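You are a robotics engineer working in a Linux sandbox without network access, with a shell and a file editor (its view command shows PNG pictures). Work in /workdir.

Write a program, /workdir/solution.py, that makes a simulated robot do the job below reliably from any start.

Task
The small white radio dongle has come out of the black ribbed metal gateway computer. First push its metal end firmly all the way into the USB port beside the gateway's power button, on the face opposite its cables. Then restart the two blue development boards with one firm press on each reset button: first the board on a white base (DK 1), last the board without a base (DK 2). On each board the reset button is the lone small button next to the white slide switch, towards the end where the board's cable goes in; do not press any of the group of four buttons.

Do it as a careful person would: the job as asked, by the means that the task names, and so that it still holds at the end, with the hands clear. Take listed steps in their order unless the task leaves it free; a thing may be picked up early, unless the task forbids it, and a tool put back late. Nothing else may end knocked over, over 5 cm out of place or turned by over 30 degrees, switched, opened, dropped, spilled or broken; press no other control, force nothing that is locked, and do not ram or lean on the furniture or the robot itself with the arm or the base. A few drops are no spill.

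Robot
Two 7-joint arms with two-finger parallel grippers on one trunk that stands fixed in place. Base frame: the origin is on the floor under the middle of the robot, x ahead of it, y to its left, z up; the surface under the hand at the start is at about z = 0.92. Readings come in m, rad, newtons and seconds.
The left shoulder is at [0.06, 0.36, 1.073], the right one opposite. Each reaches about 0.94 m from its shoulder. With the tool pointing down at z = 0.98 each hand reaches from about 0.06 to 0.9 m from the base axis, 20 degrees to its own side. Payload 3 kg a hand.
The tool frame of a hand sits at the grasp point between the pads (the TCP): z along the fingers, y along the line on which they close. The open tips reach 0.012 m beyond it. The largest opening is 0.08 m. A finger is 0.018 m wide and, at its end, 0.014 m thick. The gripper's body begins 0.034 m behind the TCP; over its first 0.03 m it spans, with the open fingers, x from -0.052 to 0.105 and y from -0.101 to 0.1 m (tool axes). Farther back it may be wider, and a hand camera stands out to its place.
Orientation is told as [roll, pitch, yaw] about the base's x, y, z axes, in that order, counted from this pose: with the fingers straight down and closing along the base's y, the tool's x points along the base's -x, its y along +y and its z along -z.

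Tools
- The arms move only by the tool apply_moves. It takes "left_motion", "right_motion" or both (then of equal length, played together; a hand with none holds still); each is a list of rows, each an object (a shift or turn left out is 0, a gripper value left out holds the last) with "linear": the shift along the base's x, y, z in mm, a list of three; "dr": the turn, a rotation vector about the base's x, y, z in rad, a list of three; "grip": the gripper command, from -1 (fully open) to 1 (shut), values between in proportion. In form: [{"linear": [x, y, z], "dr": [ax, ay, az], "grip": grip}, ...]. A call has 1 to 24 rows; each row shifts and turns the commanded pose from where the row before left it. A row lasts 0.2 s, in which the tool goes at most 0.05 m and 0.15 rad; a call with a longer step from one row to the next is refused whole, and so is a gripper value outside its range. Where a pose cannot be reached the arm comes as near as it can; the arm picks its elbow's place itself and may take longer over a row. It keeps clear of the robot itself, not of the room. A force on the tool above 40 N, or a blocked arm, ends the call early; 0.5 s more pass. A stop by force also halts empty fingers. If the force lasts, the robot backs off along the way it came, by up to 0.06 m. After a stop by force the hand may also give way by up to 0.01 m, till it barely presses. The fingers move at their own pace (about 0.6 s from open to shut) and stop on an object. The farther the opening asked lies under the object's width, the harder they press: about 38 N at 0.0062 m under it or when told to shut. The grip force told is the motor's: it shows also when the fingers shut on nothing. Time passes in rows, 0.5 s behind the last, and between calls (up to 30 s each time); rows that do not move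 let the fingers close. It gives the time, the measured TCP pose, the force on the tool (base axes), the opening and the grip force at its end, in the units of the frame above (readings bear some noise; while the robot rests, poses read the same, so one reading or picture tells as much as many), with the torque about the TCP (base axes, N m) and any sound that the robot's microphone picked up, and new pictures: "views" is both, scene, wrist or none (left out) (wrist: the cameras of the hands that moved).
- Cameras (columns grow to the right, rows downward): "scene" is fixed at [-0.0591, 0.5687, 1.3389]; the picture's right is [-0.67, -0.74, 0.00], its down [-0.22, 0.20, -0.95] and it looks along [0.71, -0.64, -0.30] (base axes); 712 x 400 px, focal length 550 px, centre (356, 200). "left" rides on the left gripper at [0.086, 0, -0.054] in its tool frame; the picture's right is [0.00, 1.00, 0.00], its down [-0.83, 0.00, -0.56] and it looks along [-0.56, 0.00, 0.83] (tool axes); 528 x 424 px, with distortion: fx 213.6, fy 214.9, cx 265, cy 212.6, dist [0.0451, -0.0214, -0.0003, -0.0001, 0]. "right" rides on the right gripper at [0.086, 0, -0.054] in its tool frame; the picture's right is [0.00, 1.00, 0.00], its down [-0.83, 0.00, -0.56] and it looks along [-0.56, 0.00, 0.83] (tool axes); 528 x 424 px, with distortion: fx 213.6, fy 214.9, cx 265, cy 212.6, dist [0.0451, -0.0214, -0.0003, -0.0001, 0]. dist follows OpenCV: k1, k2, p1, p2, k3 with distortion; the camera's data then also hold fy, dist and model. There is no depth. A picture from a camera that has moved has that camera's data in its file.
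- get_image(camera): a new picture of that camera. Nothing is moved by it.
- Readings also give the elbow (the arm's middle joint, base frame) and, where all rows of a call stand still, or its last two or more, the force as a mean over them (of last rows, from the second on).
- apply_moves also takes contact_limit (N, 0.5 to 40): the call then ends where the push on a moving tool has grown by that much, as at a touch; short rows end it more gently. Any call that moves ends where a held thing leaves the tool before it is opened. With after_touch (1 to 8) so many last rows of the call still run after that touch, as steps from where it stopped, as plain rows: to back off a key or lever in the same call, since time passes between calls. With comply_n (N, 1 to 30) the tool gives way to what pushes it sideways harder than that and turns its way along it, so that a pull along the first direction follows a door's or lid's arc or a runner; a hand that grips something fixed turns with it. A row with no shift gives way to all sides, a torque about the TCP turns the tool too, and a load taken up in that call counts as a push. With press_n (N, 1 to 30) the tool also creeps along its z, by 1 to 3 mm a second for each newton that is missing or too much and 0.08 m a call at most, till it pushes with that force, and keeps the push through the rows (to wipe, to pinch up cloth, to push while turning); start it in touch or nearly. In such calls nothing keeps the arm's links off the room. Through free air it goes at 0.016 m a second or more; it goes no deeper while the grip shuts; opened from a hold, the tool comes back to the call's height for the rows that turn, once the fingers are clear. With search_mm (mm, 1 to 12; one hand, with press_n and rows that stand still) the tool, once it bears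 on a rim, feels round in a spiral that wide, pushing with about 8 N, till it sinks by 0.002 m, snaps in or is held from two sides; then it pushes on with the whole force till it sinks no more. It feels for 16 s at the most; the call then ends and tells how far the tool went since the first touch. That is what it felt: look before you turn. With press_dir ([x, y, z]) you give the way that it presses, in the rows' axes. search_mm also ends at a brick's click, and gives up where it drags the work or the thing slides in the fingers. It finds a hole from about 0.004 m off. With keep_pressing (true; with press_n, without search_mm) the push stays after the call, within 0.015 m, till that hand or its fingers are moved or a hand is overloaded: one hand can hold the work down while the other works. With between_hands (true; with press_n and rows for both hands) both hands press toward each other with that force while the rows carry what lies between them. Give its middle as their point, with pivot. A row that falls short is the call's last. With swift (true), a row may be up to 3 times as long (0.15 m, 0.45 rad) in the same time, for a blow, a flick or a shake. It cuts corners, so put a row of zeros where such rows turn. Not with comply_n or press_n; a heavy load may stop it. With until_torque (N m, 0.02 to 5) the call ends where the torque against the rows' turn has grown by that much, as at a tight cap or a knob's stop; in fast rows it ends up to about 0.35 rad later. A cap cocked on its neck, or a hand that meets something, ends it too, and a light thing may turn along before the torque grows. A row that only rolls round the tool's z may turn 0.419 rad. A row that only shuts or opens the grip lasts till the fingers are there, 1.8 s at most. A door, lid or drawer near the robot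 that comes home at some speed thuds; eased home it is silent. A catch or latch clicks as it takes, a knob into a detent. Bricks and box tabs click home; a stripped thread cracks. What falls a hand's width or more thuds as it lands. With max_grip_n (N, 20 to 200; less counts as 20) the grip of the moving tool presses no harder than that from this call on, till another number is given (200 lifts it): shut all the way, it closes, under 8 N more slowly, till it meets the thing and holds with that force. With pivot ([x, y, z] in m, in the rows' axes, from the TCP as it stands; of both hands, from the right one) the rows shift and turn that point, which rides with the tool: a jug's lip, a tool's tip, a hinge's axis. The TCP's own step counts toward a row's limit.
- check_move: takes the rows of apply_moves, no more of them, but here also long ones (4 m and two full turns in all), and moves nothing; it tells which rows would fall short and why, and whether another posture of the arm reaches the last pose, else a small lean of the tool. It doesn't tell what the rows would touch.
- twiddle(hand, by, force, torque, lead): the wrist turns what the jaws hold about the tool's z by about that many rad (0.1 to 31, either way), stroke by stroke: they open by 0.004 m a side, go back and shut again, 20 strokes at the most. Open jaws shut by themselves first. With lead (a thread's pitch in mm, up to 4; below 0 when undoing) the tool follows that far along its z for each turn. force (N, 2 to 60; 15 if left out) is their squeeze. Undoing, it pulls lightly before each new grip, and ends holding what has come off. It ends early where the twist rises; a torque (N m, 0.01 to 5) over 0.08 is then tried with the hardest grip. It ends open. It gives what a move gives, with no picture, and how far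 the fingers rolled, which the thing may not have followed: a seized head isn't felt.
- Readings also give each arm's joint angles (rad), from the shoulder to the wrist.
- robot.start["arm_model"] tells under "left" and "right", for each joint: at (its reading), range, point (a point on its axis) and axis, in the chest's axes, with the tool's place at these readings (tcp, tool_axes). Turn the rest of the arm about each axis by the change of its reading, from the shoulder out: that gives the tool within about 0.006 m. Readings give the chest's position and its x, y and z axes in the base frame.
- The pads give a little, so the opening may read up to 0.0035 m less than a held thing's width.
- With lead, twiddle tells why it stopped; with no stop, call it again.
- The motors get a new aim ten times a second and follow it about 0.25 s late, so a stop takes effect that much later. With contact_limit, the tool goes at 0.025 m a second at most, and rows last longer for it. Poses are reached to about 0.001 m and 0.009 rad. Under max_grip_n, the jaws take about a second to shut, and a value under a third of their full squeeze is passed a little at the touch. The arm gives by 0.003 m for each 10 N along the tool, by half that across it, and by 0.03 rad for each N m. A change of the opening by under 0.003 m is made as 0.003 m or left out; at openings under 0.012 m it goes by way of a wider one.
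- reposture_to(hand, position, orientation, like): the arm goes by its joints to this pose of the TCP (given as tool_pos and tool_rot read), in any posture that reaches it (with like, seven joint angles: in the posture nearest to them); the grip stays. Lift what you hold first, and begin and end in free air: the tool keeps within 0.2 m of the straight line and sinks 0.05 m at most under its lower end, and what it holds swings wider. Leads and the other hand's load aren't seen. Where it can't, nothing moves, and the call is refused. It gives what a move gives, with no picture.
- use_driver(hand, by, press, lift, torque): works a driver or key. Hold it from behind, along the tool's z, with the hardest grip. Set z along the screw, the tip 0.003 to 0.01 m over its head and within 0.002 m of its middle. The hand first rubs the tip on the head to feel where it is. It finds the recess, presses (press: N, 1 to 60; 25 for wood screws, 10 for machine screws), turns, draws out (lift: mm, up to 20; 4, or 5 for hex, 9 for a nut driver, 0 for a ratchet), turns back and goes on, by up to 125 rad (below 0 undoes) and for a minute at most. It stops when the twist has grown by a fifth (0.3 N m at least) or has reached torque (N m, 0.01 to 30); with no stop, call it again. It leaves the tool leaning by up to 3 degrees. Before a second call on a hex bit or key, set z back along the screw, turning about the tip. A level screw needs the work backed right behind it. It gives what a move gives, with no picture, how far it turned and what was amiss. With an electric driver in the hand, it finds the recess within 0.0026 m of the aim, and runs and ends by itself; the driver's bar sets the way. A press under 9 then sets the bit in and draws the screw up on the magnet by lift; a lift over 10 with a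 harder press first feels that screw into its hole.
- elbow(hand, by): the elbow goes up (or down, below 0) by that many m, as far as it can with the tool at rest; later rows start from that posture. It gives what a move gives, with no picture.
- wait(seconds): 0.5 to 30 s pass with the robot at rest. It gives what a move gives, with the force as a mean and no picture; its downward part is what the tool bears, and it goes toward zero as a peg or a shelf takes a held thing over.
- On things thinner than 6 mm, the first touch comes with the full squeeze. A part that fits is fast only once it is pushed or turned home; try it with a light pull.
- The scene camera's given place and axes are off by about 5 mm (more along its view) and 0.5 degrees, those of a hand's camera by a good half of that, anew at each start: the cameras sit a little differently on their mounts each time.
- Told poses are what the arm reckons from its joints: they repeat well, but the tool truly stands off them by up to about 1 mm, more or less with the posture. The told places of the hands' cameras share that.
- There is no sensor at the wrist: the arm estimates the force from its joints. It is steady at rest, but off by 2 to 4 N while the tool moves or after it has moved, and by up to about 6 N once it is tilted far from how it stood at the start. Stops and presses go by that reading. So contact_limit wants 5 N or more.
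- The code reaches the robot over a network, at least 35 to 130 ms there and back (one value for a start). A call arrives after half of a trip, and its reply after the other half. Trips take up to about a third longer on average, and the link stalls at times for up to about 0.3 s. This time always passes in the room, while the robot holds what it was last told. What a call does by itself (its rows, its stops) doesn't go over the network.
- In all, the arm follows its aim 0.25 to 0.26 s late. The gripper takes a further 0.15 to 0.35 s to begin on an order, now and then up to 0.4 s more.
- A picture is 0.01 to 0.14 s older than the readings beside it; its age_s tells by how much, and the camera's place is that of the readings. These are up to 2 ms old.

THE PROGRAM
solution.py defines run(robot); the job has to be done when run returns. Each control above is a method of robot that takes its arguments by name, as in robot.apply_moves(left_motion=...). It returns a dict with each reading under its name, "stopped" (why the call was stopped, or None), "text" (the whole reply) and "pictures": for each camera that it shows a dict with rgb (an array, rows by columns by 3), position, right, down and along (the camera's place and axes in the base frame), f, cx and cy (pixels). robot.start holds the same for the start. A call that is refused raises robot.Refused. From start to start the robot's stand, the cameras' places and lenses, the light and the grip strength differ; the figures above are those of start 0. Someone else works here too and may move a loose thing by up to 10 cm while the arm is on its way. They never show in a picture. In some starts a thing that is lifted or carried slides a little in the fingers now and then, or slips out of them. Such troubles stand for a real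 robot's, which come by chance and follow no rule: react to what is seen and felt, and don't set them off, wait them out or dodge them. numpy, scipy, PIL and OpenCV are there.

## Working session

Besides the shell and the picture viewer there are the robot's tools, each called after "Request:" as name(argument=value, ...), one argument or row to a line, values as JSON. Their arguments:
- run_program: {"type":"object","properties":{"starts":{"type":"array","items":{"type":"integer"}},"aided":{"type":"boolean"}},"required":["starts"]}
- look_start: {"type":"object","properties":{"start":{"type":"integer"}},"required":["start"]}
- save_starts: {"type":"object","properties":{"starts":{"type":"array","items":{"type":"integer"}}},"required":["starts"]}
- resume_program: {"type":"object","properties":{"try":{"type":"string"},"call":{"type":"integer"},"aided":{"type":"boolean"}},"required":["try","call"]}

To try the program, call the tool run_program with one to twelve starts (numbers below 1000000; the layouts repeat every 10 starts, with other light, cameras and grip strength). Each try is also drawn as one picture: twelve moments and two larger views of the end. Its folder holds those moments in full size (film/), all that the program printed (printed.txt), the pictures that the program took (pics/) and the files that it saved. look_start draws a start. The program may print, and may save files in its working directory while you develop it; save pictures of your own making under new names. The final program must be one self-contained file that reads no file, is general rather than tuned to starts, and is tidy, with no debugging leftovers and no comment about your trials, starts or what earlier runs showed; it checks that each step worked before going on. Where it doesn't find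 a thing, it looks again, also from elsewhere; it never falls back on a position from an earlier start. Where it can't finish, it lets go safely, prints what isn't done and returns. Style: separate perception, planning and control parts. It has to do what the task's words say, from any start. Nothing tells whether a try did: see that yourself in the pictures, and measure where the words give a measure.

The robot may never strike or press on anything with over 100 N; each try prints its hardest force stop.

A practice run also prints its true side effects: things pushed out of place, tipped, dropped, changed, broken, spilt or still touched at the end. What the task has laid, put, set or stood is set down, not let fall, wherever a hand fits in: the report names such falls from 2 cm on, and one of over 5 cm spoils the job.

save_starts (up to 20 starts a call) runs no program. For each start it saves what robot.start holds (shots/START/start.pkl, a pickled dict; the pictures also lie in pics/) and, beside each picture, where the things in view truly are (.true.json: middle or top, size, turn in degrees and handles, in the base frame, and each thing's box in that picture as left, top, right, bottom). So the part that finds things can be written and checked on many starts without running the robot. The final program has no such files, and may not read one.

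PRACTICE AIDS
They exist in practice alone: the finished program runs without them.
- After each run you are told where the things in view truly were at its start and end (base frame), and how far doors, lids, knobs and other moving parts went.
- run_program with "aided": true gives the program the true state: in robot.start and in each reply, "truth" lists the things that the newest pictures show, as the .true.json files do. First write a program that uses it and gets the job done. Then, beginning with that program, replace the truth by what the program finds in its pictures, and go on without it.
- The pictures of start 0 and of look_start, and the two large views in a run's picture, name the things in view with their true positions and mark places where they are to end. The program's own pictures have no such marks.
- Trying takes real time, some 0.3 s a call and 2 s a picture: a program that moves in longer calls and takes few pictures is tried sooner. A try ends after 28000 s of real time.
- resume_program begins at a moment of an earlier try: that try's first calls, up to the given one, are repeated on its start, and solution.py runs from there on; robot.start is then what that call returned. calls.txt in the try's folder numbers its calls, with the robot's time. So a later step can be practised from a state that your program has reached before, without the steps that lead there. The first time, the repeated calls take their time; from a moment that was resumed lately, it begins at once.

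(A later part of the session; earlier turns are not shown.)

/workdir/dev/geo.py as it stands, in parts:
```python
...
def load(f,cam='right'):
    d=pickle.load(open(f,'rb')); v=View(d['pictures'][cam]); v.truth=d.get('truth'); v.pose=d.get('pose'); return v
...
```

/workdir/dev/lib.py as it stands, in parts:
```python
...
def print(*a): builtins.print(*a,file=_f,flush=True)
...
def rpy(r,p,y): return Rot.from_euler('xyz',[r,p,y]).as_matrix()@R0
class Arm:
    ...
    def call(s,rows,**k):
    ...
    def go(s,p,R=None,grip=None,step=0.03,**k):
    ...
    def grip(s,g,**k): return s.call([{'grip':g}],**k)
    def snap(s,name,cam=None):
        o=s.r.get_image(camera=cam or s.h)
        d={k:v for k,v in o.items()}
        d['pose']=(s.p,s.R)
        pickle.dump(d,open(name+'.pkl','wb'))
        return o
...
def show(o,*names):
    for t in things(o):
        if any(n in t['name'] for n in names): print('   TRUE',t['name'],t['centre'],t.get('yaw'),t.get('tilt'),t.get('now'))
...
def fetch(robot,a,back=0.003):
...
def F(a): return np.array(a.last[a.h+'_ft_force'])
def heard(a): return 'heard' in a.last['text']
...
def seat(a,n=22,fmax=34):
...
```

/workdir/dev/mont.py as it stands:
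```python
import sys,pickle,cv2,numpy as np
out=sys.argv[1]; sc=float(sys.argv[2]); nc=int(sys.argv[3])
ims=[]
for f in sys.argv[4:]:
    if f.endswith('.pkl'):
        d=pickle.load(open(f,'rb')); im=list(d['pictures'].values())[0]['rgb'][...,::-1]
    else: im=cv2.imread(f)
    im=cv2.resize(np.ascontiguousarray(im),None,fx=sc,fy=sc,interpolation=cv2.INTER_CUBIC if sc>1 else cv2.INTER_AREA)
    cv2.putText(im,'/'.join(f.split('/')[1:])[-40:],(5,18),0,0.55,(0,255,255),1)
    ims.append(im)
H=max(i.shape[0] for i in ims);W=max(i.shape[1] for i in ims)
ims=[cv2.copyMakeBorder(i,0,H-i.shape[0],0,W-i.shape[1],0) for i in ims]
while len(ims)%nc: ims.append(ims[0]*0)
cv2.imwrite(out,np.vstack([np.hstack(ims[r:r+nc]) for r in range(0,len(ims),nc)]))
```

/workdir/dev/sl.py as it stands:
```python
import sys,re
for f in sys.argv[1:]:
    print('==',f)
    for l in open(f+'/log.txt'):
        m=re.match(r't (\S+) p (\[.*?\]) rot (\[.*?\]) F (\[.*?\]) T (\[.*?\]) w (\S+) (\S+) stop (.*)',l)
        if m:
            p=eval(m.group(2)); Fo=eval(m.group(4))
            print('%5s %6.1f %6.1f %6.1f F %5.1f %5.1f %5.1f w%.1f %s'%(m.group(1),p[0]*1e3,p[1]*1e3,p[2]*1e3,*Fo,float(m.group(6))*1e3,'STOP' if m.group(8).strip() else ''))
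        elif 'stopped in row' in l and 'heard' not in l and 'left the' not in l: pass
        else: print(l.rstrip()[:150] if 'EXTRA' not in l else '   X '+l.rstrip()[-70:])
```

```bash
cd /workdir; for s in 4 1 5 0; do python3 dev/sl.py runs/012_start$s | awk '/TRY/{f=1} f' | awk '/^ *[0-9]/{last2=last; last=$0; next} {if(last!=""){if(last2!="" && /TRUE|snap/ && ++k%2==0) print last2; print last}; last="";last2=""; print}' | cut -c1-80; echo; done
```

```text
TRY 0 6 0 0
 13.2  586.1  -56.0  961.6 F   0.0  -2.3   0.1 w18.0 
   TRUE radio dongle [0.583, -0.056, 0.953] -90.0 90 None
   TRUE gateway computer [0.668, -0.084, 0.943] -90.0 0 None
 25.5  600.0  -54.2  955.6 F -25.4  -5.9  23.1 w18.1 
   TRUE radio dongle [0.595, -0.054, 0.948] -90.0 103 None
   TRUE gateway computer [0.671, -0.084, 0.943] -90.0 0 None
 27.3  591.1  -54.6  956.3 F   3.7   1.1   0.0 w18.1 
TRY 0 4.5 0 0
 28.3  589.8  -55.5  959.1 F   0.4   1.7   1.1 w18.1 
   TRUE radio dongle [0.585, -0.056, 0.952] -90.0 103 None
   TRUE gateway computer [0.671, -0.084, 0.943] -90.0 0 None
 37.5  600.6  -54.3  955.5 F -20.2  -5.2  15.3 w18.1 
 38.7  601.0  -54.1  955.3 F  -6.1  -1.7   3.5 w18.1 STOP
   TRUE radio dongle [0.596, -0.054, 0.948] -91.0 103 None
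   TRUE gateway computer [0.672, -0.083, 0.943] -91.0 0 None
 39.7  601.0  -54.1  955.4 F  -4.9  -1.0   1.3 w18.1 
   X    EXTRA ['stops so far: 1, the hardest at 41 N']
 40.6  593.5  -54.4  954.8 F   2.8  -0.8   1.4 w18.1 
   X    EXTRA ['stops so far: 1, the hardest at 41 N']
TRY 0 3.5 0 0
 41.6  592.2  -53.7  957.1 F   2.6  -0.6   0.7 w18.0 
   X    EXTRA ['stops so far: 1, the hardest at 41 N']
   TRUE radio dongle [0.587, -0.053, 0.947] -91.0 105 None
   TRUE gateway computer [0.672, -0.083, 0.943] -91.0 0 None
 44.9  601.1  -53.3  957.3 F  -5.2  -0.9   0.4 w18.0 
   X    EXTRA ['stops so far: 1, the hardest at 41 N']
 46.4  601.0  -53.3  957.0 F  -9.8  -2.2   6.5 w18.0 
   X    EXTRA ['stops so far: 1, the hardest at 41 N']
 47.8  601.1  -53.2  957.0 F -14.9  -4.5  12.9 w18.0 
   X    EXTRA ['stops so far: 1, the hardest at 41 N']
 49.3  601.5  -53.0  956.8 F -20.9  -5.2  18.3 w18.0 
   X    EXTRA ['stops so far: 1, the hardest at 41 N']
 50.7  603.0  -52.6  955.4 F -24.0  -6.2  22.9 w18.0 
   X    EXTRA ['stops so far: 1, the hardest at 41 N']
 51.8  603.0  -52.4  955.3 F  -4.2  -3.3   4.9 w18.0 STOP
   TRUE radio dongle [0.598, -0.052, 0.946] -91.0 109 None
   TRUE gateway computer [0.673, -0.083, 0.943] -91.0 0 None
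 52.8  603.0  -52.4  955.4 F  -3.5  -3.2   3.0 w18.0 
   X    EXTRA ['stops so far: 2, the hardest at 41 N']
 54.4  594.7  -51.2  955.5 F   2.0   0.3   1.3 w18.0 
   X    EXTRA ['stops so far: 2, the hardest at 41 N']
TRY 0 2.5 0 0
 56.1  593.6  -53.6  955.8 F   2.2   0.5  -0.9 w18.0 
   X    EXTRA ['stops so far: 2, the hardest at 41 N']
   TRUE radio dongle [0.588, -0.053, 0.946] -91.0 109 None
   TRUE gateway computer [0.673, -0.083, 0.943] -91.0 0 None
 59.6  602.9  -53.5  956.1 F  -5.4  -2.2  -1.2 w18.0 
   X    EXTRA ['stops so far: 2, the hardest at 41 N']
 61.1  602.9  -53.1  955.5 F  -9.9  -2.3   3.5 w18.0 
   X    EXTRA ['stops so far: 2, the hardest at 41 N']
 62.5  603.0  -53.0  955.5 F -14.6  -4.7   8.7 w18.0 
   X    EXTRA ['stops so far: 2, the hardest at 41 N']
 63.9  605.2  -52.1  955.3 F  -3.7  -3.1   1.5 w18.1 STOP
   TRUE radio dongle [0.6, -0.052, 0.946] -91.0 109 None
   TRUE gateway computer [0.675, -0.083, 0.943] -91.0 0 None
 64.9  605.2  -52.0  955.3 F  -3.7  -2.9   1.4 w18.1 
   X    EXTRA ['stops so far: 3, the hardest at 41 N']
 65.7  596.2  -52.7  956.2 F   1.6  -0.9  -0.1 w18.1 
   X    EXTRA ['stops so far: 3, the hardest at 41 N']
TRY 0 1.5 0 0
 66.7  594.7  -54.5  955.4 F   1.7   1.4  -1.3 w18.1 
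   X    EXTRA ['stops so far: 3, the hardest at 41 N']
   TRUE radio dongle [0.589, -0.054, 0.946] -91.0 109 None
   TRUE gateway computer [0.675, -0.083, 0.943] -91.0 0 None
 70.2  605.1  -53.8  955.7 F  -8.2  -3.8   1.7 w18.0 
   X    EXTRA ['stops so far: 3, the hardest at 41 N']
 71.7  605.1  -53.5  955.5 F -12.6  -4.5   6.1 w18.0 
   X    EXTRA ['stops so far: 3, the hardest at 41 N']
 73.1  606.2  -52.8  955.3 F -14.4  -3.3   9.9 w18.0 
   X    EXTRA ['stops so far: 3, the hardest at 41 N']
 74.6  607.6  -52.5  955.1 F -16.8  -4.1  14.0 w18.1 
   X    EXTRA ['stops so far: 3, the hardest at 41 N']
 76.0  607.6  -52.4  955.0 F -21.3  -7.3  19.3 w18.1 
   X    EXTRA ['stops so far: 3, the hardest at 41 N']
 77.3  608.7  -51.8  955.0 F  -4.7  -1.8   1.3 w18.1 STOP
   TRUE radio dongle [0.603, -0.052, 0.945] -91.0 110 None
   TRUE gateway computer [0.678, -0.082, 0.943] -92.0 0 None
 78.3  608.8  -51.8  955.0 F  -3.8  -1.3  -0.8 w18.1 
   X    EXTRA ['stops so far: 4, the hardest at 41 N']
 79.2  600.4  -52.1  955.0 F   2.3   0.4   0.6 w18.1 
   X    EXTRA ['stops so far: 4, the hardest at 41 N']
 80.4  600.4  -52.2  955.1 F   2.0   0.2   0.6 w28.1 
   X    EXTRA ['stops so far: 4, the hardest at 41 N']
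 81.4  590.9  -55.1 1005.6 F   2.1  -1.0  -1.1 w28.1 
   X    EXTRA ['stops so far: 4, the hardest at 41 N']
   TRUE radio dongle [0.601, -0.048, 0.924] -85.0 90 None
   TRUE gateway computer [0.678, -0.082, 0.943] -92.0 0 None

TRY 0 -6 0 0
 12.8  586.5  -56.7  949.7 F  -1.7  -1.7   0.5 w18.0 
   TRUE radio dongle [0.583, -0.057, 0.941] -90.0 90 None
   TRUE gateway computer [0.668, -0.084, 0.943] -90.0 0 None
 29.2  603.2  -54.3  934.3 F -26.6  -4.2  21.8 w18.0 
   TRUE radio dongle [0.599, -0.054, 0.925] -89.0 90 None
   TRUE gateway computer [0.674, -0.084, 0.943] -91.0 0 None
 31.0  595.1  -54.5  936.2 F   2.0   0.8   0.4 w18.0 
TRY 0 -4.5 0 0
 32.6  594.2  -54.9  950.4 F  -0.8   1.6  -1.3 w18.0 
   TRUE radio dongle [0.591, -0.055, 0.942] -91.0 90 None
   TRUE gateway computer [0.675, -0.084, 0.943] -91.0 0 None
 38.5  601.4  -53.8  951.5 F -17.1  -4.5  15.1 w18.0 
 39.9  601.6  -53.8  951.4 F -21.0  -5.4  20.1 w18.0 
   X    EXTRA ['heard: snap']
   TRUE radio dongle [0.598, -0.054, 0.942] -91.0 90 None
   TRUE gateway computer [0.675, -0.084, 0.943] -91.0 0 None
 43.5  591.8  -57.0 1000.3 F  -1.6  -0.6   0.0 w28.1 
   TRUE radio dongle [0.599, -0.054, 0.944] -91.0 90 None
   TRUE gateway computer [0.675, -0.084, 0.943] -91.0 0 None

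TRY 0 0 0.25 0
 12.4  687.6   40.8  954.3 F   0.8  -0.6  -1.0 w18.1 
   TRUE radio dongle [0.684, 0.04, 0.946] -76.0 90 None
   TRUE gateway computer [0.768, 0.016, 0.943] -90.0 0 None
 24.6  698.9   43.2  952.0 F  -7.9  -2.3   4.3 w18.1 STOP
   TRUE radio dongle [0.695, 0.043, 0.943] -77.0 92 None
   TRUE gateway computer [0.772, 0.017, 0.943] -91.0 0 None
 25.4  699.0   43.2  952.1 F  -7.6  -2.1   3.3 w18.1 
   X    EXTRA ['stops so far: 1, the hardest at 40 N']
 26.2  690.9   42.4  951.4 F   0.8   0.2  -0.7 w18.1 
   X    EXTRA ['stops so far: 1, the hardest at 40 N']
TRY 0 0 0.17 0
 27.1  693.0   44.0  951.3 F  -1.1   1.0  -0.2 w18.1 
   X    EXTRA ['stops so far: 1, the hardest at 40 N']
   TRUE radio dongle [0.689, 0.044, 0.942] -82.0 91 None
   TRUE gateway computer [0.772, 0.017, 0.943] -91.0 0 None
 29.7  698.4   43.7  952.0 F  -2.9  -0.3   2.0 w18.1 
   X    EXTRA ['stops so far: 1, the hardest at 40 N']
 31.1  699.0   43.8  951.8 F  -5.4  -0.8   5.6 w18.1 
   X    EXTRA ['stops so far: 1, the hardest at 40 N']
 32.5  699.4   44.1  951.5 F -10.5  -4.3   9.5 w18.1 
   X    EXTRA ['stops so far: 1, the hardest at 40 N']
 33.8  699.6   44.4  951.0 F -15.0  -5.6  14.5 w18.1 
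   X    EXTRA ['stops so far: 1, the hardest at 40 N']
 35.2  699.6   44.5  950.8 F -23.2  -8.2  20.1 w18.1 
   X    EXTRA ['stops so far: 1, the hardest at 40 N']
 36.6  702.5   45.5  950.7 F -17.7  -6.9  21.7 w18.1 
   X    EXTRA ['stops so far: 1, the hardest at 40 N']
 37.9  702.5   45.5  950.5 F -22.9  -8.2  26.6 w18.1 
   X    EXTRA ['stops so far: 1, the hardest at 40 N']
   TRUE radio dongle [0.698, 0.045, 0.942] -82.0 92 None
   TRUE gateway computer [0.775, 0.018, 0.943] -91.0 0 None
 38.8  701.9   45.3  952.1 F  -4.0  -3.3   0.1 w18.1 
   X    EXTRA ['stops so far: 1, the hardest at 40 N']
 39.5  694.2   46.3  951.8 F   1.8  -0.6   0.0 w18.1 
   X    EXTRA ['stops so far: 1, the hardest at 40 N']
TRY 0 0 0.1 0
 40.4  694.7   47.0  953.8 F   0.4  -0.7  -1.1 w18.1 
   X    EXTRA ['stops so far: 1, the hardest at 40 N']
   TRUE radio dongle [0.691, 0.047, 0.946] -86.0 92 None
   TRUE gateway computer [0.775, 0.018, 0.943] -91.0 0 None
 43.4  701.9   47.0  954.0 F  -6.0  -0.2   0.6 w18.1 
   X    EXTRA ['stops so far: 1, the hardest at 40 N']
 44.7  702.3   47.7  951.7 F  -8.2  -0.7   1.9 w18.1 
   X    EXTRA ['stops so far: 1, the hardest at 40 N']
 46.1  704.9   47.4  948.4 F  -6.8  -1.2   4.0 w18.1 
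   X    EXTRA ['stops so far: 1, the hardest at 40 N']
 47.5  705.7   47.2  946.0 F  -7.8  -0.1   4.3 w18.1 
   X    EXTRA ['stops so far: 1, the hardest at 40 N']
 48.8  707.3   47.8  944.4 F  -7.2   0.0   3.3 w18.1 
   X    EXTRA ['stops so far: 1, the hardest at 40 N']
 50.2  708.0   47.8  941.9 F  -9.4  -0.2   4.6 w18.1 
   X    EXTRA ['stops so far: 1, the hardest at 40 N']
 51.6  709.2   48.3  938.4 F  -9.9  -0.4   4.8 w18.1 
   X    EXTRA ['stops so far: 1, the hardest at 40 N']
 52.9  710.1   48.6  936.2 F -13.2  -0.4   6.0 w18.1 
   X    EXTRA ['stops so far: 1, the hardest at 40 N']
 54.3  711.8   48.4  933.7 F -10.8  -0.1   5.4 w18.1 
   X    EXTRA ['stops so far: 1, the hardest at 40 N']
 55.7  712.6   48.6  933.6 F -12.8  -0.5  10.3 w18.1 
   X    EXTRA ['stops so far: 1, the hardest at 40 N']
 57.0  713.8   49.0  933.3 F -14.5  -2.1  13.3 w18.1 
   X    EXTRA ['stops so far: 1, the hardest at 40 N']
 58.4  715.6   49.6  933.0 F -13.9   0.1  16.2 w18.1 
   X    EXTRA ['stops so far: 1, the hardest at 40 N']
   TRUE radio dongle [0.711, 0.05, 0.925] -85.0 90 None
   TRUE gateway computer [0.786, 0.018, 0.943] -93.0 0 None
 59.3  715.7   49.2  933.5 F  -1.2  -0.1  -0.7 w18.1 
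   X    EXTRA ['stops so far: 1, the hardest at 40 N']
 60.0  706.9   49.3  933.8 F   1.4   0.5  -0.8 w18.1 
   X    EXTRA ['stops so far: 1, the hardest at 40 N']
TRY 0 0 0.05 0
 61.7  706.7   49.0  953.4 F  -0.3  -0.3  -0.4 w18.1 
   X    EXTRA ['stops so far: 1, the hardest at 40 N']
   TRUE radio dongle [0.702, 0.049, 0.945] -90.0 90 None
   TRUE gateway computer [0.786, 0.018, 0.943] -93.0 0 None
 64.7  714.1   49.1  952.7 F  -6.7  -1.1  -0.3 w18.1 
   X    EXTRA ['stops so far: 1, the hardest at 40 N']
 66.1  714.2   49.5  952.1 F -10.9  -3.9   3.3 w18.1 
   X    EXTRA ['stops so far: 1, the hardest at 40 N']
 67.4  715.3   50.1  951.7 F -13.2  -3.5   6.8 w18.1 
   X    EXTRA ['stops so far: 1, the hardest at 40 N']
 68.8  716.7   50.8  951.4 F -15.6  -2.3  10.2 w18.1 
   X    EXTRA ['stops so far: 1, the hardest at 40 N']
 70.4  717.0   51.0  951.1 F -19.0  -4.3  14.6 w18.1 
   X    EXTRA ['stops so far: 1, the hardest at 40 N']
 71.8  718.3   51.0  951.0 F -20.4  -4.3  17.5 w18.1 
   X    EXTRA ['stops so far: 1, the hardest at 40 N']
 73.2  719.1   51.3  950.9 F -24.0  -6.7  24.0 w18.1 
   X    EXTRA ['heard: snap', 'stops so far: 1, the hardest at 40 N']
   TRUE radio dongle [0.715, 0.052, 0.943] -90.0 91 None
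   TRUE gateway computer [0.79, 0.02, 0.943] -94.0 0 None
 74.0  719.5   50.7  952.3 F  -1.0  -0.7  -0.2 w18.1 
   X    EXTRA ['stops so far: 1, the hardest at 40 N']
 75.2  718.7   51.6  953.1 F  -1.0   0.4   0.0 w28.1 
   X    EXTRA ['stops so far: 1, the hardest at 40 N']
 76.1  708.7   47.8 1002.2 F   0.5   0.6   0.1 w28.1 
   X    EXTRA ['stops so far: 1, the hardest at 40 N']
   TRUE radio dongle [0.715, 0.052, 0.944] -93.0 90 None
   TRUE gateway computer [0.789, 0.02, 0.943] -93.0 0 None
```

```bash
cd /workdir; cat dev/lib.py > solution.py; cat >> solution.py <<'E'
def run(robot):
    a=Arm(robot,'right')
    o,home=fetch(robot,a,-0.004)
    if o is None: return
    a.go(home+[-0.05,-0.012,0.010]); a.go(home+[-0.012,-0.012,0.0])
    far=abs(o[0])<0.01
    grid=[(dy,dz) for dz in ((0,2,4,6) if far else (-1,-2.5,-4,3)) for dy in (-7,-5,-3,-1.5,0,1.5,3,5,7)]
    for dy,dz in grid:
        if a.last['right_gripper_width']<0.01: return
        t=home+[0,dy/1e3,dz/1e3]
        a.go(t+[-0.013,0,0.0]); p0=a.p
        a.go(t+[0.005,0,0],contact_limit=5,step=0.002); p1=a.p; f1=F(a)
        a.call([{'linear':[0.5,0,-1.5]}]*4+[{},{}]); p2=a.p; f2=F(a)
        print('PR',dy,dz,'hover',((p0-home)*1e3).round(1),'touch',((p1-home)*1e3).round(1),'probe',((p2-home)*1e3).round(1),'F',f1,f2,heard(a))
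        if heard(a): break
        a.go(a.p+[0,0,0.0005]); a.go(a.cp+[-0.013,0,0],step=0.004)
    show(a.snap('c8'),'dongle','gateway c')
E
```

```text
(no output)
```

Request:
run_program(
  starts=[0,1],
  aided=true,
)

```text
start 0: the program ran to its end; ended at 276 s after 189 calls; force stops 0; side effects: dongle is still touched; picture: runs/013_start0/film.png
truly, at the start (base frame, m): radio dongle middle [0.431, 0.05, 0.924], turned -90.0 degrees; gateway front port middle [0.712, 0.044, 0.944], turned -90.0 degrees; antenna middle [0.593, 0.27, 1.052], turned -90.0 degrees; antenna middle [0.593, 0.321, 1.052], turned -90.0 degrees; antenna middle [0.592, 0.218, 1.053], turned -90.0 degrees; antenna middle [0.643, 0.269, 1.052], turned -90.0 degrees; antenna middle [0.644, 0.321, 1.053], turned -90.0 degrees; pack 02 battery plug middle [0.572, 0.428, 1.032], turned -179.0 degrees; antenna middle [0.592, 0.167, 1.052], turned -90.0 degrees; antenna middle [0.643, 0.218, 1.052], turned -90.0 degrees; battery lead middle [0.564, 0.418, 0.997]; antenna middle [0.642, 0.166, 1.053], turned -90.0 degrees; laptop lid middle [0.736, -0.425, 1.07], turned to 113.5 degrees (shut 0.0, open 135.0); laptop escape key middle [0.636, -0.255, 0.948], slid to -0.0 (shut 0.0, open 0.002); sensor node middle [0.573, 0.27, 0.94], turned -90.0 degrees; sensor node middle [0.574, 0.321, 0.94], turned -90.0 degrees
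truly, at the end (base frame, m): radio dongle middle [0.681, 0.051, 0.945], turned -90.0 degrees; gateway front port middle [0.718, 0.042, 0.944], turned -90.0 degrees; board plug middle [0.665, 0.064, 0.932], turned 92.0 degrees; board plug middle [0.648, -0.028, 0.925], turned 89.0 degrees; gateway computer middle [0.774, 0.014, 0.943], turned -90.0 degrees; board cable middle [0.781, 0.086, 0.955]; development board middle [0.583, 0.057, 0.929], turned -88.0 degrees; sensor node middle [0.623, 0.166, 0.94], turned -90.0 degrees; battery pack middle [0.732, 0.185, 0.949], turned -90.0 degrees; development board middle [0.568, -0.03, 0.926], turned -91.0 degrees; antenna middle [0.642, 0.166, 1.053], turned -90.0 degrees; ribbon cable connector middle [0.614, -0.082, 0.923], turned -65.0 degrees; sensor node middle [0.572, 0.167, 0.94], turned -90.0 degrees; battery lead middle [0.673, 0.213, 0.964]; antenna middle [0.592, 0.167, 1.052], turned -90.0 degrees; ribbon cable middle [0.566, -0.078, 0.922]
truly, parts that move: laptop lid turns from 0 (shut) to 135 (open) degrees: 113.5 at the start, 113.5 to 113.5 on the way, 113.5 at the end; laptop escape key slides from 0 (shut) to 2 (open) mm: -0 at the start, -0 to -0 on the way, -0 at the end; left board send button slides from 0 (shut) to 1 (open) mm: -0 at the start, -0 to -0 on the way, -0 at the end

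start 1: the program ran to its end; ended at 160 s after 108 calls; force stops 0; side effects: none; picture: runs/013_start1/film.png
truly, at the start (base frame, m): radio dongle middle [0.331, -0.05, 0.924], turned -90.0 degrees; gateway front port middle [0.612, -0.056, 0.944], turned -90.0 degrees; antenna middle [0.543, 0.169, 1.052], turned -90.0 degrees; antenna middle [0.543, 0.118, 1.052], turned -90.0 degrees; antenna middle [0.544, 0.221, 1.053], turned -90.0 degrees; antenna middle [0.542, 0.066, 1.053], turned -90.0 degrees; antenna middle [0.493, 0.17, 1.052], turned -90.0 degrees; antenna middle [0.492, 0.118, 1.053], turned -90.0 degrees; antenna middle [0.493, 0.221, 1.052], turned -90.0 degrees; antenna middle [0.492, 0.067, 1.052], turned -90.0 degrees; battery lead middle [0.573, 0.113, 0.964]; laptop escape key middle [0.536, -0.355, 0.948], slid to -0.0 (shut 0.0, open 0.002); battery lead middle [0.579, 0.16, 0.958]; laptop lid middle [0.636, -0.525, 1.07], turned to 113.5 degrees (shut 0.0, open 135.0); battery pack middle [0.634, 0.149, 0.949], turned -90.0 degrees; pack 08 battery plug middle [0.569, 0.155, 0.954], turned 172.0 degrees
truly, at the end (base frame, m): radio dongle middle [0.592, -0.061, 0.924], turned -90.0 degrees; gateway front port middle [0.614, -0.056, 0.944], turned -90.0 degrees; gateway power button middle [0.613, -0.03, 0.932], slid to -0.0 (shut 0.0, open 0.002); board plug middle [0.546, -0.036, 0.932], turned 92.0 degrees; board plug middle [0.548, -0.128, 0.925], turned 89.0 degrees; gateway computer middle [0.67, -0.084, 0.943], turned -90.0 degrees; board cable middle [0.673, -0.016, 0.954]; development board middle [0.463, -0.043, 0.929], turned -88.0 degrees; development board middle [0.468, -0.13, 0.926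], turned -91.0 degrees; sensor node middle [0.523, 0.066, 0.94], turned -90.0 degrees; ribbon cable connector middle [0.514, -0.182, 0.923], turned -65.0 degrees; battery pack middle [0.632, 0.085, 0.949], turned -90.0 degrees; video plug middle [0.75, -0.063, 0.93], turned 90.0 degrees; uplink plug middle [0.749, -0.089, 0.948], turned 90.0 degrees; cable plug middle [0.75, -0.035, 0.94], turned 90.0 degrees; antenna middle [0.542, 0.066, 1.053], turned -90.0 degrees
truly, parts that move: laptop escape key slides from 0 (shut) to 2 (open) mm: -0 at the start, -0 to -0 on the way, -0 at the end; laptop lid turns from 0 (shut) to 135 (open) degrees: 113.5 at the start, 113.5 to 113.5 on the way, 113.5 at the end; left board fourth button slides from 0 (shut) to 1 (open) mm: -0 at the start, -0 to -0 on the way, -0 at the end; left board third button slides from 0 (shut) to 1 (open) mm: -0 at the start, -0 to -0 on the way, -0 at the end; left board switch slides from 0 (shut) to 5 (open) mm: 5 at the start, 5 to 5 on the way, 5 at the end; left board second button slides from 0 (shut) to 1 (open) mm: -0 at the start, -0 to -0 on the way, -0 at the end; left board send button slides from 0 (shut) to 1 (open) mm: -0 at the start, -0 to -0 on the way, -0 at the end; gateway power button slides from 0 (shut) to 2 (open) mm: -0 at the start, -0 to -0 on the way, -0 at the end
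```

```bash
cd /workdir; python3 - <<'E'
import re
for s in (0,1):
    for l in open(f'runs/013_start{s}/log.txt'):
        if l.startswith('PR'):
            n=[float(x) for x in re.findall(r'-?\d+\.?\d*',l)]
            print('%4.1f %4.1f | h %4.1f %4.1f | t %4.1f %4.1f %4.1f | p %4.1f %4.1f %4.1f | %4.1f %4.1f %4.1f'%(n[0],n[1],n[3],n[4],*n[5:11],*n[14:17]))
        elif 'TRUE' in l or 'heard' in l: print(l.strip())
E
```

```text
-7.0  0.0 | h -6.7  0.2 | t -0.7 -6.0 -0.1 | p -0.5 -5.6 -3.9 | -5.5  1.2  4.3
-5.0  0.0 | h -5.7  0.0 | t -0.4 -5.3 -0.3 | p -0.3 -4.2 -3.8 | -6.1 -0.7  4.6
-3.0  0.0 | h -3.3  0.8 | t -0.3 -3.1  0.2 | p -0.1 -1.9 -3.4 | -7.1 -1.3  3.7
-1.5  0.0 | h -1.9  0.4 | t -1.5 -1.6 -0.5 | p -1.1 -1.4 -1.4 | -10.6 -3.8  7.2
 0.0  0.0 | h  0.2  0.4 | t -1.0 -0.6  0.0 | p -0.8 -0.2 -1.2 | -6.8 -4.7  6.4
 1.5  0.0 | h  2.4  0.6 | t  0.9  2.2  1.1 | p  1.0  3.6 -4.7 | -4.8 -0.6  3.7
 3.0  0.0 | h  3.1 -0.6 | t  0.9  2.8 -0.7 | p  1.3  4.0 -5.9 | -2.7  1.3  2.8
 5.0  0.0 | h  5.6  0.4 | t  1.4  5.6  0.3 | p  1.7  6.5 -3.9 | -6.7 -0.5  2.6
 7.0  0.0 | h  6.3  0.0 | t  1.7  6.9  0.0 | p  1.4  7.8 -4.1 | -6.6  0.1  3.2
-7.0  2.0 | h -7.5  1.7 | t  0.9 -7.2  1.6 | p  1.1 -6.2 -2.9 | -8.1  0.1  3.3
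-5.0  2.0 | h -4.8  2.5 | t  1.3 -5.3  2.0 | p  1.5 -4.1 -1.9 | -7.3  0.1  3.6
-3.0  2.0 | h -2.5  2.2 | t  1.4 -2.6  2.4 | p  1.4 -1.7 -2.4 | -8.0 -1.1  3.2
-1.5  2.0 | h -1.9  2.4 | t  0.3 -1.0  0.1 | p  0.6 -1.0 -1.1 | -3.3 -0.2  3.4
 0.0  2.0 | h -1.2  3.8 | t  2.2 -0.8  4.1 | p  2.4  0.0 -1.0 | -6.3 -2.2  4.1
 1.5  2.0 | h  1.4  1.5 | t  1.1  1.3  1.6 | p  2.9  1.5 -4.2 |  0.3 -0.2  0.2
 3.0  2.0 | h  3.0  1.1 | t  3.0  3.4  2.5 | p  2.9  4.0 -2.5 | -6.2 -0.3  4.3
 5.0  2.0 | h  4.7  1.9 | t  3.2  4.9  1.7 | p  3.4  5.8 -2.8 | -6.3 -1.3  4.3
 7.0  2.0 | h  6.9  1.9 | t  3.3  6.5  1.7 | p  3.2  8.4 -2.0 | -7.9 -1.5  4.1
-7.0  4.0 | h -6.3  4.0 | t  2.8 -6.6  4.5 | p  2.7 -5.3 -0.1 | -6.6  0.0  3.1
-5.0  4.0 | h -5.1  3.6 | t  2.8 -5.0  3.6 | p  2.9 -4.0 -0.5 | -6.6 -0.3  2.8
-3.0  4.0 | h -3.2  4.6 | t  2.7 -2.8  4.2 | p  3.1 -2.0 -0.4 | -6.3  1.1  2.1
-1.5  4.0 | h -1.5  4.4 | t  3.5 -1.7  4.1 | p  3.7 -0.5 -0.8 | -6.0 -0.4  3.0
 0.0  4.0 | h  0.0  4.0 | t  4.6  0.0  4.4 | p  4.8  1.2 -1.3 | -6.5 -0.8  3.9
 1.5  4.0 | h  1.7  3.5 | t  4.7  1.5  4.1 | p  5.2  1.7 -2.2 | -4.6  1.9  0.9
 3.0  4.0 | h  2.7  3.4 | t  4.3  2.9  3.7 | p  5.3  3.6 -1.2 | -5.1 -0.8  2.4
 5.0  4.0 | h  4.8  3.8 | t  4.6  4.9  3.9 | p  5.3  5.3 -1.5 | -1.5  0.2  0.8
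 7.0  4.0 | h  6.7  3.8 | t  4.1  6.8  4.5 | p  5.5  6.9 -1.4 | -3.5 -0.5  1.6
-7.0  6.0 | h -7.4  5.9 | t  4.1 -6.8  5.8 | p  4.7 -6.4  1.0 | -5.0 -0.7  2.8
-5.0  6.0 | h -5.2  5.6 | t  3.3 -4.6  5.5 | p  4.8 -5.0  1.0 | -1.7  0.3  0.8
-3.0  6.0 | h -2.8  5.6 | t  3.2 -3.3  5.6 | p  4.7 -3.3  0.6 | -0.6 -0.5  1.7
-1.5  6.0 | h -1.2  5.2 | t  3.7 -1.4  5.7 | p  5.1 -1.5 -0.2 | -0.4  0.8  0.1
 0.0  6.0 | h  0.1  5.6 | t  3.2 -0.4  5.7 | p  4.5 -0.2  0.2 | -0.8 -0.5  0.4
 1.5  6.0 | h  1.1  6.0 | t  2.4  1.1  5.6 | p  4.5  1.6  0.0 | -0.3 -0.6  1.0
 3.0  6.0 | h  3.0  5.6 | t  2.8  2.8  6.4 | p  4.3  2.9  0.5 | -0.9 -0.4  0.6
 5.0  6.0 | h  4.9  5.8 | t  2.4  5.2  6.1 | p  4.6  4.8  0.1 |  0.4 -0.5 -0.4
 7.0  6.0 | h  6.9  5.1 | t  2.2  6.8  5.9 | p  4.3  6.7  0.5 |  0.0  0.2  0.6
TRUE radio dongle [0.681, 0.051, 0.946] -90.0 90 None
TRUE gateway computer [0.774, 0.014, 0.943] -90.0 0 None
-7.0 -1.0 | h -7.5 -0.8 | t -1.6 -6.8 -0.0 | p -1.4 -6.5 -4.9 | -7.6 -1.0  4.8
-5.0 -1.0 | h -5.2 -1.5 | t -1.4 -5.1 -1.3 | p -1.4 -4.8 -5.8 | -5.6 -1.6  4.5
-3.0 -1.0 | h -3.4 -1.1 | t -1.6 -3.3 -1.2 | p -0.9 -2.7 -6.3 | -3.2 -1.1  1.1
-1.5 -1.0 | h -1.0 -1.1 | t -2.7 -1.2 -1.1 | p -2.5 -0.6 -1.9 | -8.7 -2.0 10.4
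 0.0 -1.0 | h -0.7 -1.2 | t -2.7 -0.4 -0.9 | p -2.4 -0.3 -1.8 | -10.7 -3.8  9.2
 1.5 -1.0 | h  1.8 -0.9 | t -2.6  1.8 -1.1 | p -0.9  1.7 -6.6 |  1.7 -0.5 -1.0
 3.0 -1.0 | h  3.0 -1.1 | t -0.7  2.4 -0.8 | p -0.6  3.6 -6.0 | -4.2 -0.1  3.0
 5.0 -1.0 | h  5.6 -1.1 | t -0.6  5.5 -0.5 | p -0.3  6.4 -6.1 | -4.5 -1.9  2.1
 7.0 -1.0 | h  7.5 -1.3 | t -0.1  7.2 -1.5 | p  0.2  7.9 -6.8 | -6.2  0.4  1.7
-7.0 -2.5 | h -7.6 -2.2 | t -0.3 -7.2 -2.6 | p  0.1 -7.0 -6.9 | -5.8 -1.6  1.9
-5.0 -2.5 | h -4.8 -2.0 | t -0.5 -5.0 -2.0 | p  1.0 -5.6 -8.4 |  0.4  0.8  1.2
-3.0 -2.5 | h -2.7 -3.0 | t -0.2 -3.4 -2.6 | p  1.3 -2.5 -8.7 | -3.7  0.2  2.9
-1.5 -2.5 | h -0.9 -2.4 | t  0.3 -1.1 -2.4 | p  1.4 -0.6 -8.6 | -2.9  1.4  1.2
 0.0 -2.5 | h  0.1 -3.2 | t -6.7  0.0 -2.6 | p -4.1  0.6 -8.9 |  0.3  0.1  1.5
 1.5 -2.5 | h  1.3 -3.0 | t  0.5  1.5 -2.7 | p  1.3  1.5 -8.1 | -3.0 -1.0  0.8
 3.0 -2.5 | h  3.1 -2.6 | t  0.7  2.8 -2.3 | p  1.6  3.4 -8.3 | -1.8 -1.6  0.9
 5.0 -2.5 | h  5.3 -2.3 | t  0.9  5.1 -2.7 | p  1.6  5.4 -8.3 | -2.7  0.2  0.7
 7.0 -2.5 | h  7.3 -2.0 | t -5.1  6.9 -2.0 | p -2.8  7.3 -8.3 |  0.5  0.7  0.6
-7.0 -4.0 | h -6.6 -4.5 | t -0.4 -6.5 -4.6 | p  1.8 -7.3 -10.6 | -0.1  0.8 -1.5
-5.0 -4.0 | h -5.3 -4.5 | t  1.5 -5.1 -4.2 | p  1.6 -5.0 -9.0 | -4.8 -1.7  2.1
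```

```bash
cd /workdir; ls runs/004_start3 runs/004_start3/film | head -60; cat runs/004_start3/calls.txt | cut -c1-110 | head -20; python3 - <<'E'
import sys; sys.path.insert(0,'dev')
from geo import *
for f in sorted(glob.glob('runs/004_start3/c*.pkl'))+['runs/011_start2/c4.pkl','runs/012_start1/c5.pkl']:
    d=pickle.load(open(f,'rb')); T=d['truth']; T=T['things'] if isinstance(T,dict) else T
    print(f,d['pose'][0].round(3),[t for t in T if 'dongle' in t['name']])
E
grep -h -o 'w 0.018[0-9]* [0-9.]*' runs/*/log.txt runs/*/printed.txt | awk '{print int($3)}' | sort | uniq -c | tr '\n' ' '; for r in runs/01[12]* runs/004*; do echo $r $(cat $r/log.txt $r/printed.txt 2>/dev/null| grep -m1 -o 'w 0.018[0-9]* [0-9.]*'); done
```

```text
runs/004_start3:
c0.pkl
c1.pkl
c2.pkl
c3.pkl
c4.pkl
c5.pkl
c6.pkl
c7.pkl
c8.pkl
c9.pkl
calls.txt
film
film.png
pics
printed.txt
s7.pkl
solution.py

runs/004_start3/film:
00_0s.png
01_0s.png
02_5s.png
03_5s.png
04_12s.png
05_12s.png
06_19s.png
07_19s.png
08_19s.png
09_19s.png
10_22s.png
11_22s.png
1 1.8 s apply_moves
2 4.2 s apply_moves
3 4.3 s get_image
4 5.3 s apply_moves
5 6.8 s apply_moves
6 7.5 s apply_moves
7 8.8 s apply_moves
8 8.8 s get_image
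9 10.0 s apply_moves
10 10.1 s get_image
11 11.7 s apply_moves
12 11.8 s get_image
13 13.2 s apply_moves
14 13.3 s get_image
15 14.1 s apply_moves
16 14.2 s get_image
17 16.6 s apply_moves
18 16.7 s get_image
19 19.3 s apply_moves
20 19.4 s get_image
runs/004_start3/c0.pkl [ 0.378 -0.     0.981] [{'name': 'radio dongle', 'centre': [0.381, 0.0, 0.924], 'size': [0.019, 0.009, 0.038], 'yaw': -90.0, 'tilt': 90, 'foot_top_z': [0.92, 0.929]}]
runs/004_start3/c1.pkl [ 0.378 -0.     0.934] [{'name': 'radio dongle', 'centre': [0.381, -0.001, 0.925], 'size': [0.019, 0.009, 0.038], 'yaw': -90.0, 'tilt': 90, 'foot_top_z': [0.92, 0.929]}]
runs/004_start3/c2.pkl [ 0.378 -0.001  0.993] [{'name': 'radio dongle', 'centre': [0.381, -0.001, 0.984], 'size': [0.019, 0.009, 0.038], 'yaw': -90.0, 'tilt': 90, 'foot_top_z': [0.98, 0.989]}]
runs/004_start3/c3.pkl [ 0.501 -0.004  0.988] [{'name': 'radio dongle', 'centre': [0.416, 0.004, 0.924], 'size': [0.019, 0.009, 0.038], 'yaw': -106.0, 'tilt': 90, 'foot_top_z': [0.92, 0.929]}]
runs/004_start3/c4.pkl [ 0.613 -0.006  0.953] [{'name': 'radio dongle', 'centre': [0.416, 0.004, 0.924], 'size': [0.019, 0.009, 0.038], 'yaw': -106.0, 'tilt': 90, 'foot_top_z': [0.92, 0.929]}]
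runs/004_start3/c5.pkl [ 0.627 -0.007  0.954] [{'name': 'radio dongle', 'centre': [0.416, 0.004, 0.924], 'size': [0.019, 0.009, 0.038], 'yaw': -106.0, 'tilt': 90, 'foot_top_z': [0.92, 0.929]}]
runs/004_start3/c6.pkl [ 0.644 -0.005  0.953] [{'name': 'radio dongle', 'centre': [0.416, 0.004, 0.924], 'size': [0.019, 0.009, 0.038], 'yaw': -106.0, 'tilt': 90, 'foot_top_z': [0.92, 0.929]}]
runs/004_start3/c7.pkl [ 0.663 -0.003  0.954] [{'name': 'radio dongle', 'centre': [0.416, 0.004, 0.924], 'size': [0.019, 0.009, 0.038], 'yaw': -106.0, 'tilt': 90, 'foot_top_z': [0.92, 0.929]}]
runs/004_start3/c8.pkl [ 0.663 -0.003  0.955] [{'name': 'radio dongle', 'centre': [0.416, 0.004, 0.924], 'size': [0.019, 0.009, 0.038], 'yaw': -106.0, 'tilt': 90, 'foot_top_z': [0.92, 0.929]}]
runs/004_start3/c9.pkl [ 0.662 -0.006  0.993] [{'name': 'radio dongle', 'centre': [0.416, 0.004, 0.924], 'size': [0.019, 0.009, 0.038], 'yaw': -106.0, 'tilt': 90, 'foot_top_z': [0.92, 0.929]}]
runs/011_start2/c4.pkl [ 0.637 -0.069  0.953] [{'name': 'radio dongle', 'centre': [0.541, -0.065, 0.943], 'size': [0.019, 0.009, 0.038], 'yaw': -97.0, 'tilt': 90, 'foot_top_z': [0.938, 0.947]}]
runs/012_start1/c5.pkl [ 0.595 -0.054  0.955] [{'name': 'radio dongle', 'centre': [0.589, -0.054, 0.946], 'size': [0.019, 0.009, 0.038], 'yaw': -91.0, 'tilt': 109, 'foot_top_z': [0.935, 0.957]}]
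      8 23      10 24       2 28     115 37     211 38      72 39      90 40 runs/011_start1 w 0.018 40.0
runs/011_start2 w 0.018 39.2
runs/011_start4 w 0.0183 23.9
runs/011_start5 w 0.018 38.6
runs/012_start0 w 0.0181 38.2
runs/012_start1 w 0.018 40.0
runs/012_start4 w 0.0183 23.9
runs/012_start5 w 0.018 38.6
runs/004_start3 w 0.0183 28.4
```

```bash
cd /workdir; cat dev/lib.py > solution.py; cat >> solution.py <<'E'
def run(robot):
    a=Arm(robot,'right'); o=np.array([-0.05,-0.05,0])
    a.grip(-1)
    c=np.array([0.416,0.004,0.924]); yaw=np.radians(-16)
    for k,(p,R) in enumerate([(c+[0.05,0,0.04],rpy(0,0,0)),(c+[0.0,0,0.03],rpy(0,0,0)),(c+[0,0.03,0.03],rpy(0,0,1.3)),(c+[-0.03,0.01,0.035],rpy(0,0,np.pi+yaw))]):
        a.go(p,R); a.call([{},{}]); a.snap('f%d'%k)
    u=-np.array([np.cos(yaw),np.sin(yaw),0])
    # metal end toward the robot; camera side must be the rear of the dongle
    a.go(c+0.006*u+[0,0,0.04],grip=0); a.go(c+0.006*u+[0,0,0.009]); a.grip(1); gz=a.p[2]
    a.go(a.cp+[0,0,0.012]); show(a.snap('f4'),'dongle')
    a.go(a.cp,rpy(0,0,1.5)); a.go(a.cp,rpy(0,0,0)); show(a.snap('f5'),'dongle')
    home=o+[0.711-0.013,0.0435,0.9445+gz-0.9245]
    a.go([a.cp[0],a.cp[1],0.961]); a.go(home+[-0.04,-0.012,0.007]); a.go(home+[-0.012,-0.012,0.0]); a.go(home+[-0.012,0,0.0],step=0.004)
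    show(a.snap('f6'),'dongle')
    if a.last['right_gripper_width']<0.01: return
    seat(a); show(a.snap('f7'),'dongle','gateway c')
    a.go(a.p+[0,0,0.001]);a.grip(0.3); a.go(a.cp+[-0.01,-0.003,0.05]); show(a.snap('f8'),'dongle','gateway c')
E
```

```text
(no output)
```

Request:
resume_program(
  try="004_start3",
  call=9,
  aided=true,
)

```text
start 3: the program ran to its end; ended at 40 s after 26 calls; force stops 0; side effects: none; picture: runs/014_start3/film.png
truly, at the start (base frame, m): radio dongle middle [0.381, 0.0, 0.924], turned -90.0 degrees; left board reset button middle [0.515, 0.028, 0.934], slid to -0.0 (shut 0.0, open 0.001); antenna middle [0.594, 0.271, 1.053], turned -90.0 degrees; antenna middle [0.593, 0.219, 1.052], turned -90.0 degrees; antenna middle [0.543, 0.271, 1.052], turned -90.0 degrees; antenna middle [0.543, 0.22, 1.052], turned -90.0 degrees; antenna middle [0.593, 0.168, 1.052], turned -90.0 degrees; antenna middle [0.542, 0.168, 1.053], turned -90.0 degrees; antenna middle [0.592, 0.116, 1.053], turned -90.0 degrees; pack 02 battery plug middle [0.522, 0.378, 1.032], turned -179.0 degrees; antenna middle [0.542, 0.117, 1.052], turned -90.0 degrees; battery lead middle [0.621, 0.291, 0.96]; battery lead middle [0.629, 0.21, 0.958]; battery lead middle [0.623, 0.163, 0.964]; battery lead middle [0.514, 0.368, 0.997]; battery pack middle [0.68, 0.262, 0.949], turned -90.0 degrees
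truly, at the end (base frame, m): radio dongle middle [0.38, 0.007, 0.924], turned -76.0 degrees; left board reset button middle [0.515, 0.028, 0.934], slid to -0.0 (shut 0.0, open 0.001); gateway power button middle [0.661, 0.02, 0.932], slid to -0.0 (shut 0.0, open 0.002); board plug middle [0.604, 0.004, 0.932], turned 88.0 degrees; board plug middle [0.598, -0.078, 0.925], turned 88.0 degrees; gateway computer middle [0.718, -0.034, 0.943], turned -90.0 degrees; board cable middle [0.726, 0.031, 0.954]; development board middle [0.522, 0.002, 0.929], turned -92.0 degrees; antenna middle [0.594, 0.271, 1.053], turned -90.0 degrees; antenna middle [0.593, 0.219, 1.052], turned -90.0 degrees; sensor node middle [0.573, 0.116, 0.94], turned -90.0 degrees; antenna middle [0.543, 0.271, 1.052], turned -90.0 degrees; left board switch middle [0.501, 0.028, 0.936], slid to 0.005 (shut 0.0, open 0.005); development board middle [0.518, -0.08, 0.926], turned -92.0 degrees; antenna middle [0.543, 0.22, 1.052], turned -90.0 degrees; battery pack middle [0.682, 0.135, 0.949], turned -90.0 degrees
truly, parts that move: left board reset button slides from 0 (shut) to 1 (open) mm: -0 at the start, -0 to -0 on the way, -0 at the end; left board second button slides from 0 (shut) to 1 (open) mm: -0 at the start, -0 to -0 on the way, -0 at the end; left board send button slides from 0 (shut) to 1 (open) mm: -0 at the start, -0 to -0 on the way, -0 at the end; left board fourth button slides from 0 (shut) to 1 (open) mm: -0 at the start, -0 to -0 on the way, -0 at the end; left board third button slides from 0 (shut) to 1 (open) mm: -0 at the start, -0 to -0 on the way, -0 at the end; left board switch slides from 0 (shut) to 5 (open) mm: 5 at the start, 5 to 5 on the way, 5 at the end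; right board send button slides from 0 (shut) to 1 (open) mm: -0 at the start, -0 to -0 on the way, -0 at the end; right board third button slides from 0 (shut) to 1 (open) mm: -0 at the start, -0 to -0 on the way, -0 at the end
```

```bash
cd /workdir; d=$(ls -d runs/014*); python3 dev/sl.py $d; python3 dev/mont.py v1.png 0.9 4 $d/f[0-7].pkl
```

```text
== runs/014_start3
 11.6  378.0   -0.6  992.9 F  -0.3  -0.1  -0.7 w80.0 
 13.0  466.5    4.0  963.7 F  -1.8   0.1   1.1 w80.0 
 14.0  466.2    3.9  963.8 F  -1.7   0.2   0.8 w80.0 
 15.1  416.5    3.9  954.0 F  -1.0  -0.6  -0.1 w80.0 
 16.1  416.7    3.9  954.1 F  -1.0  -0.3   0.1 w80.0 
 19.0  416.3   33.6  954.5 F  -1.3  -1.2  -0.3 w80.0 
 20.0  416.1   33.7  954.5 F  -1.0  -1.5  -0.2 w80.0 
 23.5  386.4   14.3  960.3 F  -1.6  -0.1   0.1 w80.0 
 24.5  386.5   14.4  960.3 F  -1.5   0.0   0.2 w80.0 
 25.9  410.6    5.7  965.1 F  -1.7  -0.1   1.0 w40.0 
 26.9  410.8    5.9  934.1 F  -2.2  -1.5   0.9 w40.0 
 28.3  410.9    5.8  934.0 F  -1.9  -1.4   0.8 w0.0 
 29.1  410.7    5.5  946.3 F  -1.7  -1.0  -0.7 w0.0 
   TRUE radio dongle [0.38, 0.007, 0.924] -76.0 90 None
 32.2  410.9    5.3  946.2 F  -0.3   0.7  -0.6 w0.0 
 35.4  410.9    5.7  945.8 F  -1.1   0.4  -0.7 w0.0 
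   TRUE radio dongle [0.38, 0.007, 0.924] -76.0 90 None
 36.3  411.1    5.7  961.8 F  -0.9  -0.5  -0.3 w0.0 
 38.3  609.4  -18.8  962.1 F  -1.1  -0.1  -0.2 w0.0 
 39.1  636.8  -18.3  955.8 F  -0.9  -0.2  -0.4 w0.0 
 40.3  637.5   -6.7  954.3 F   0.0  -0.7   0.1 w0.0 
   TRUE radio dongle [0.38, 0.007, 0.924] -76.0 90 None
```

Request:
resume_program(
  try="004_start3",
  call=11,
  aided=true,
)

```text
start 3: the program ran to its end; ended at 43 s after 26 calls; force stops 0; side effects: none; picture: runs/015_start3/film.png
truly, at the start (base frame, m): radio dongle middle [0.381, 0.0, 0.924], turned -90.0 degrees; left board reset button middle [0.515, 0.028, 0.934], slid to -0.0 (shut 0.0, open 0.001); antenna middle [0.594, 0.271, 1.053], turned -90.0 degrees; antenna middle [0.593, 0.219, 1.052], turned -90.0 degrees; antenna middle [0.543, 0.271, 1.052], turned -90.0 degrees; antenna middle [0.543, 0.22, 1.052], turned -90.0 degrees; antenna middle [0.593, 0.168, 1.052], turned -90.0 degrees; antenna middle [0.542, 0.168, 1.053], turned -90.0 degrees; antenna middle [0.592, 0.116, 1.053], turned -90.0 degrees; pack 02 battery plug middle [0.522, 0.378, 1.032], turned -179.0 degrees; antenna middle [0.542, 0.117, 1.052], turned -90.0 degrees; battery lead middle [0.621, 0.291, 0.96]; battery lead middle [0.629, 0.21, 0.958]; battery lead middle [0.623, 0.163, 0.964]; battery lead middle [0.514, 0.368, 0.997]; battery pack middle [0.68, 0.262, 0.949], turned -90.0 degrees
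truly, at the end (base frame, m): radio dongle middle [0.602, -0.014, 0.932], turned -81.0 degrees; left board reset button middle [0.515, 0.028, 0.934], slid to -0.0 (shut 0.0, open 0.001); gateway power button middle [0.661, 0.02, 0.932], slid to -0.0 (shut 0.0, open 0.002); board plug middle [0.604, 0.004, 0.932], turned 88.0 degrees; board plug middle [0.598, -0.078, 0.925], turned 88.0 degrees; gateway computer middle [0.718, -0.034, 0.943], turned -90.0 degrees; board cable middle [0.726, 0.031, 0.954]; development board middle [0.522, 0.002, 0.929], turned -92.0 degrees; antenna middle [0.594, 0.271, 1.053], turned -90.0 degrees; antenna middle [0.593, 0.219, 1.052], turned -90.0 degrees; sensor node middle [0.573, 0.116, 0.94], turned -90.0 degrees; antenna middle [0.543, 0.271, 1.052], turned -90.0 degrees; left board switch middle [0.501, 0.028, 0.936], slid to 0.005 (shut 0.0, open 0.005); development board middle [0.518, -0.08, 0.926], turned -92.0 degrees; antenna middle [0.543, 0.22, 1.052], turned -90.0 degrees; battery pack middle [0.682, 0.135, 0.949], turned -90.0 degrees
truly, parts that move: left board reset button slides from 0 (shut) to 1 (open) mm: -0 at the start, -0 to -0 on the way, -0 at the end; left board second button slides from 0 (shut) to 1 (open) mm: -0 at the start, -0 to -0 on the way, -0 at the end; left board send button slides from 0 (shut) to 1 (open) mm: -0 at the start, -0 to -0 on the way, -0 at the end; left board fourth button slides from 0 (shut) to 1 (open) mm: -0 at the start, -0 to -0 on the way, -0 at the end; left board third button slides from 0 (shut) to 1 (open) mm: -0 at the start, -0 to -0 on the way, -0 at the end; left board switch slides from 0 (shut) to 5 (open) mm: 5 at the start, 5 to 5 on the way, 5 at the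 end; right board send button slides from 0 (shut) to 1 (open) mm: -0 at the start, -0 to -0 on the way, -0 at the end; right board third button slides from 0 (shut) to 1 (open) mm: -0 at the start, -0 to -0 on the way, -0 at the end
```

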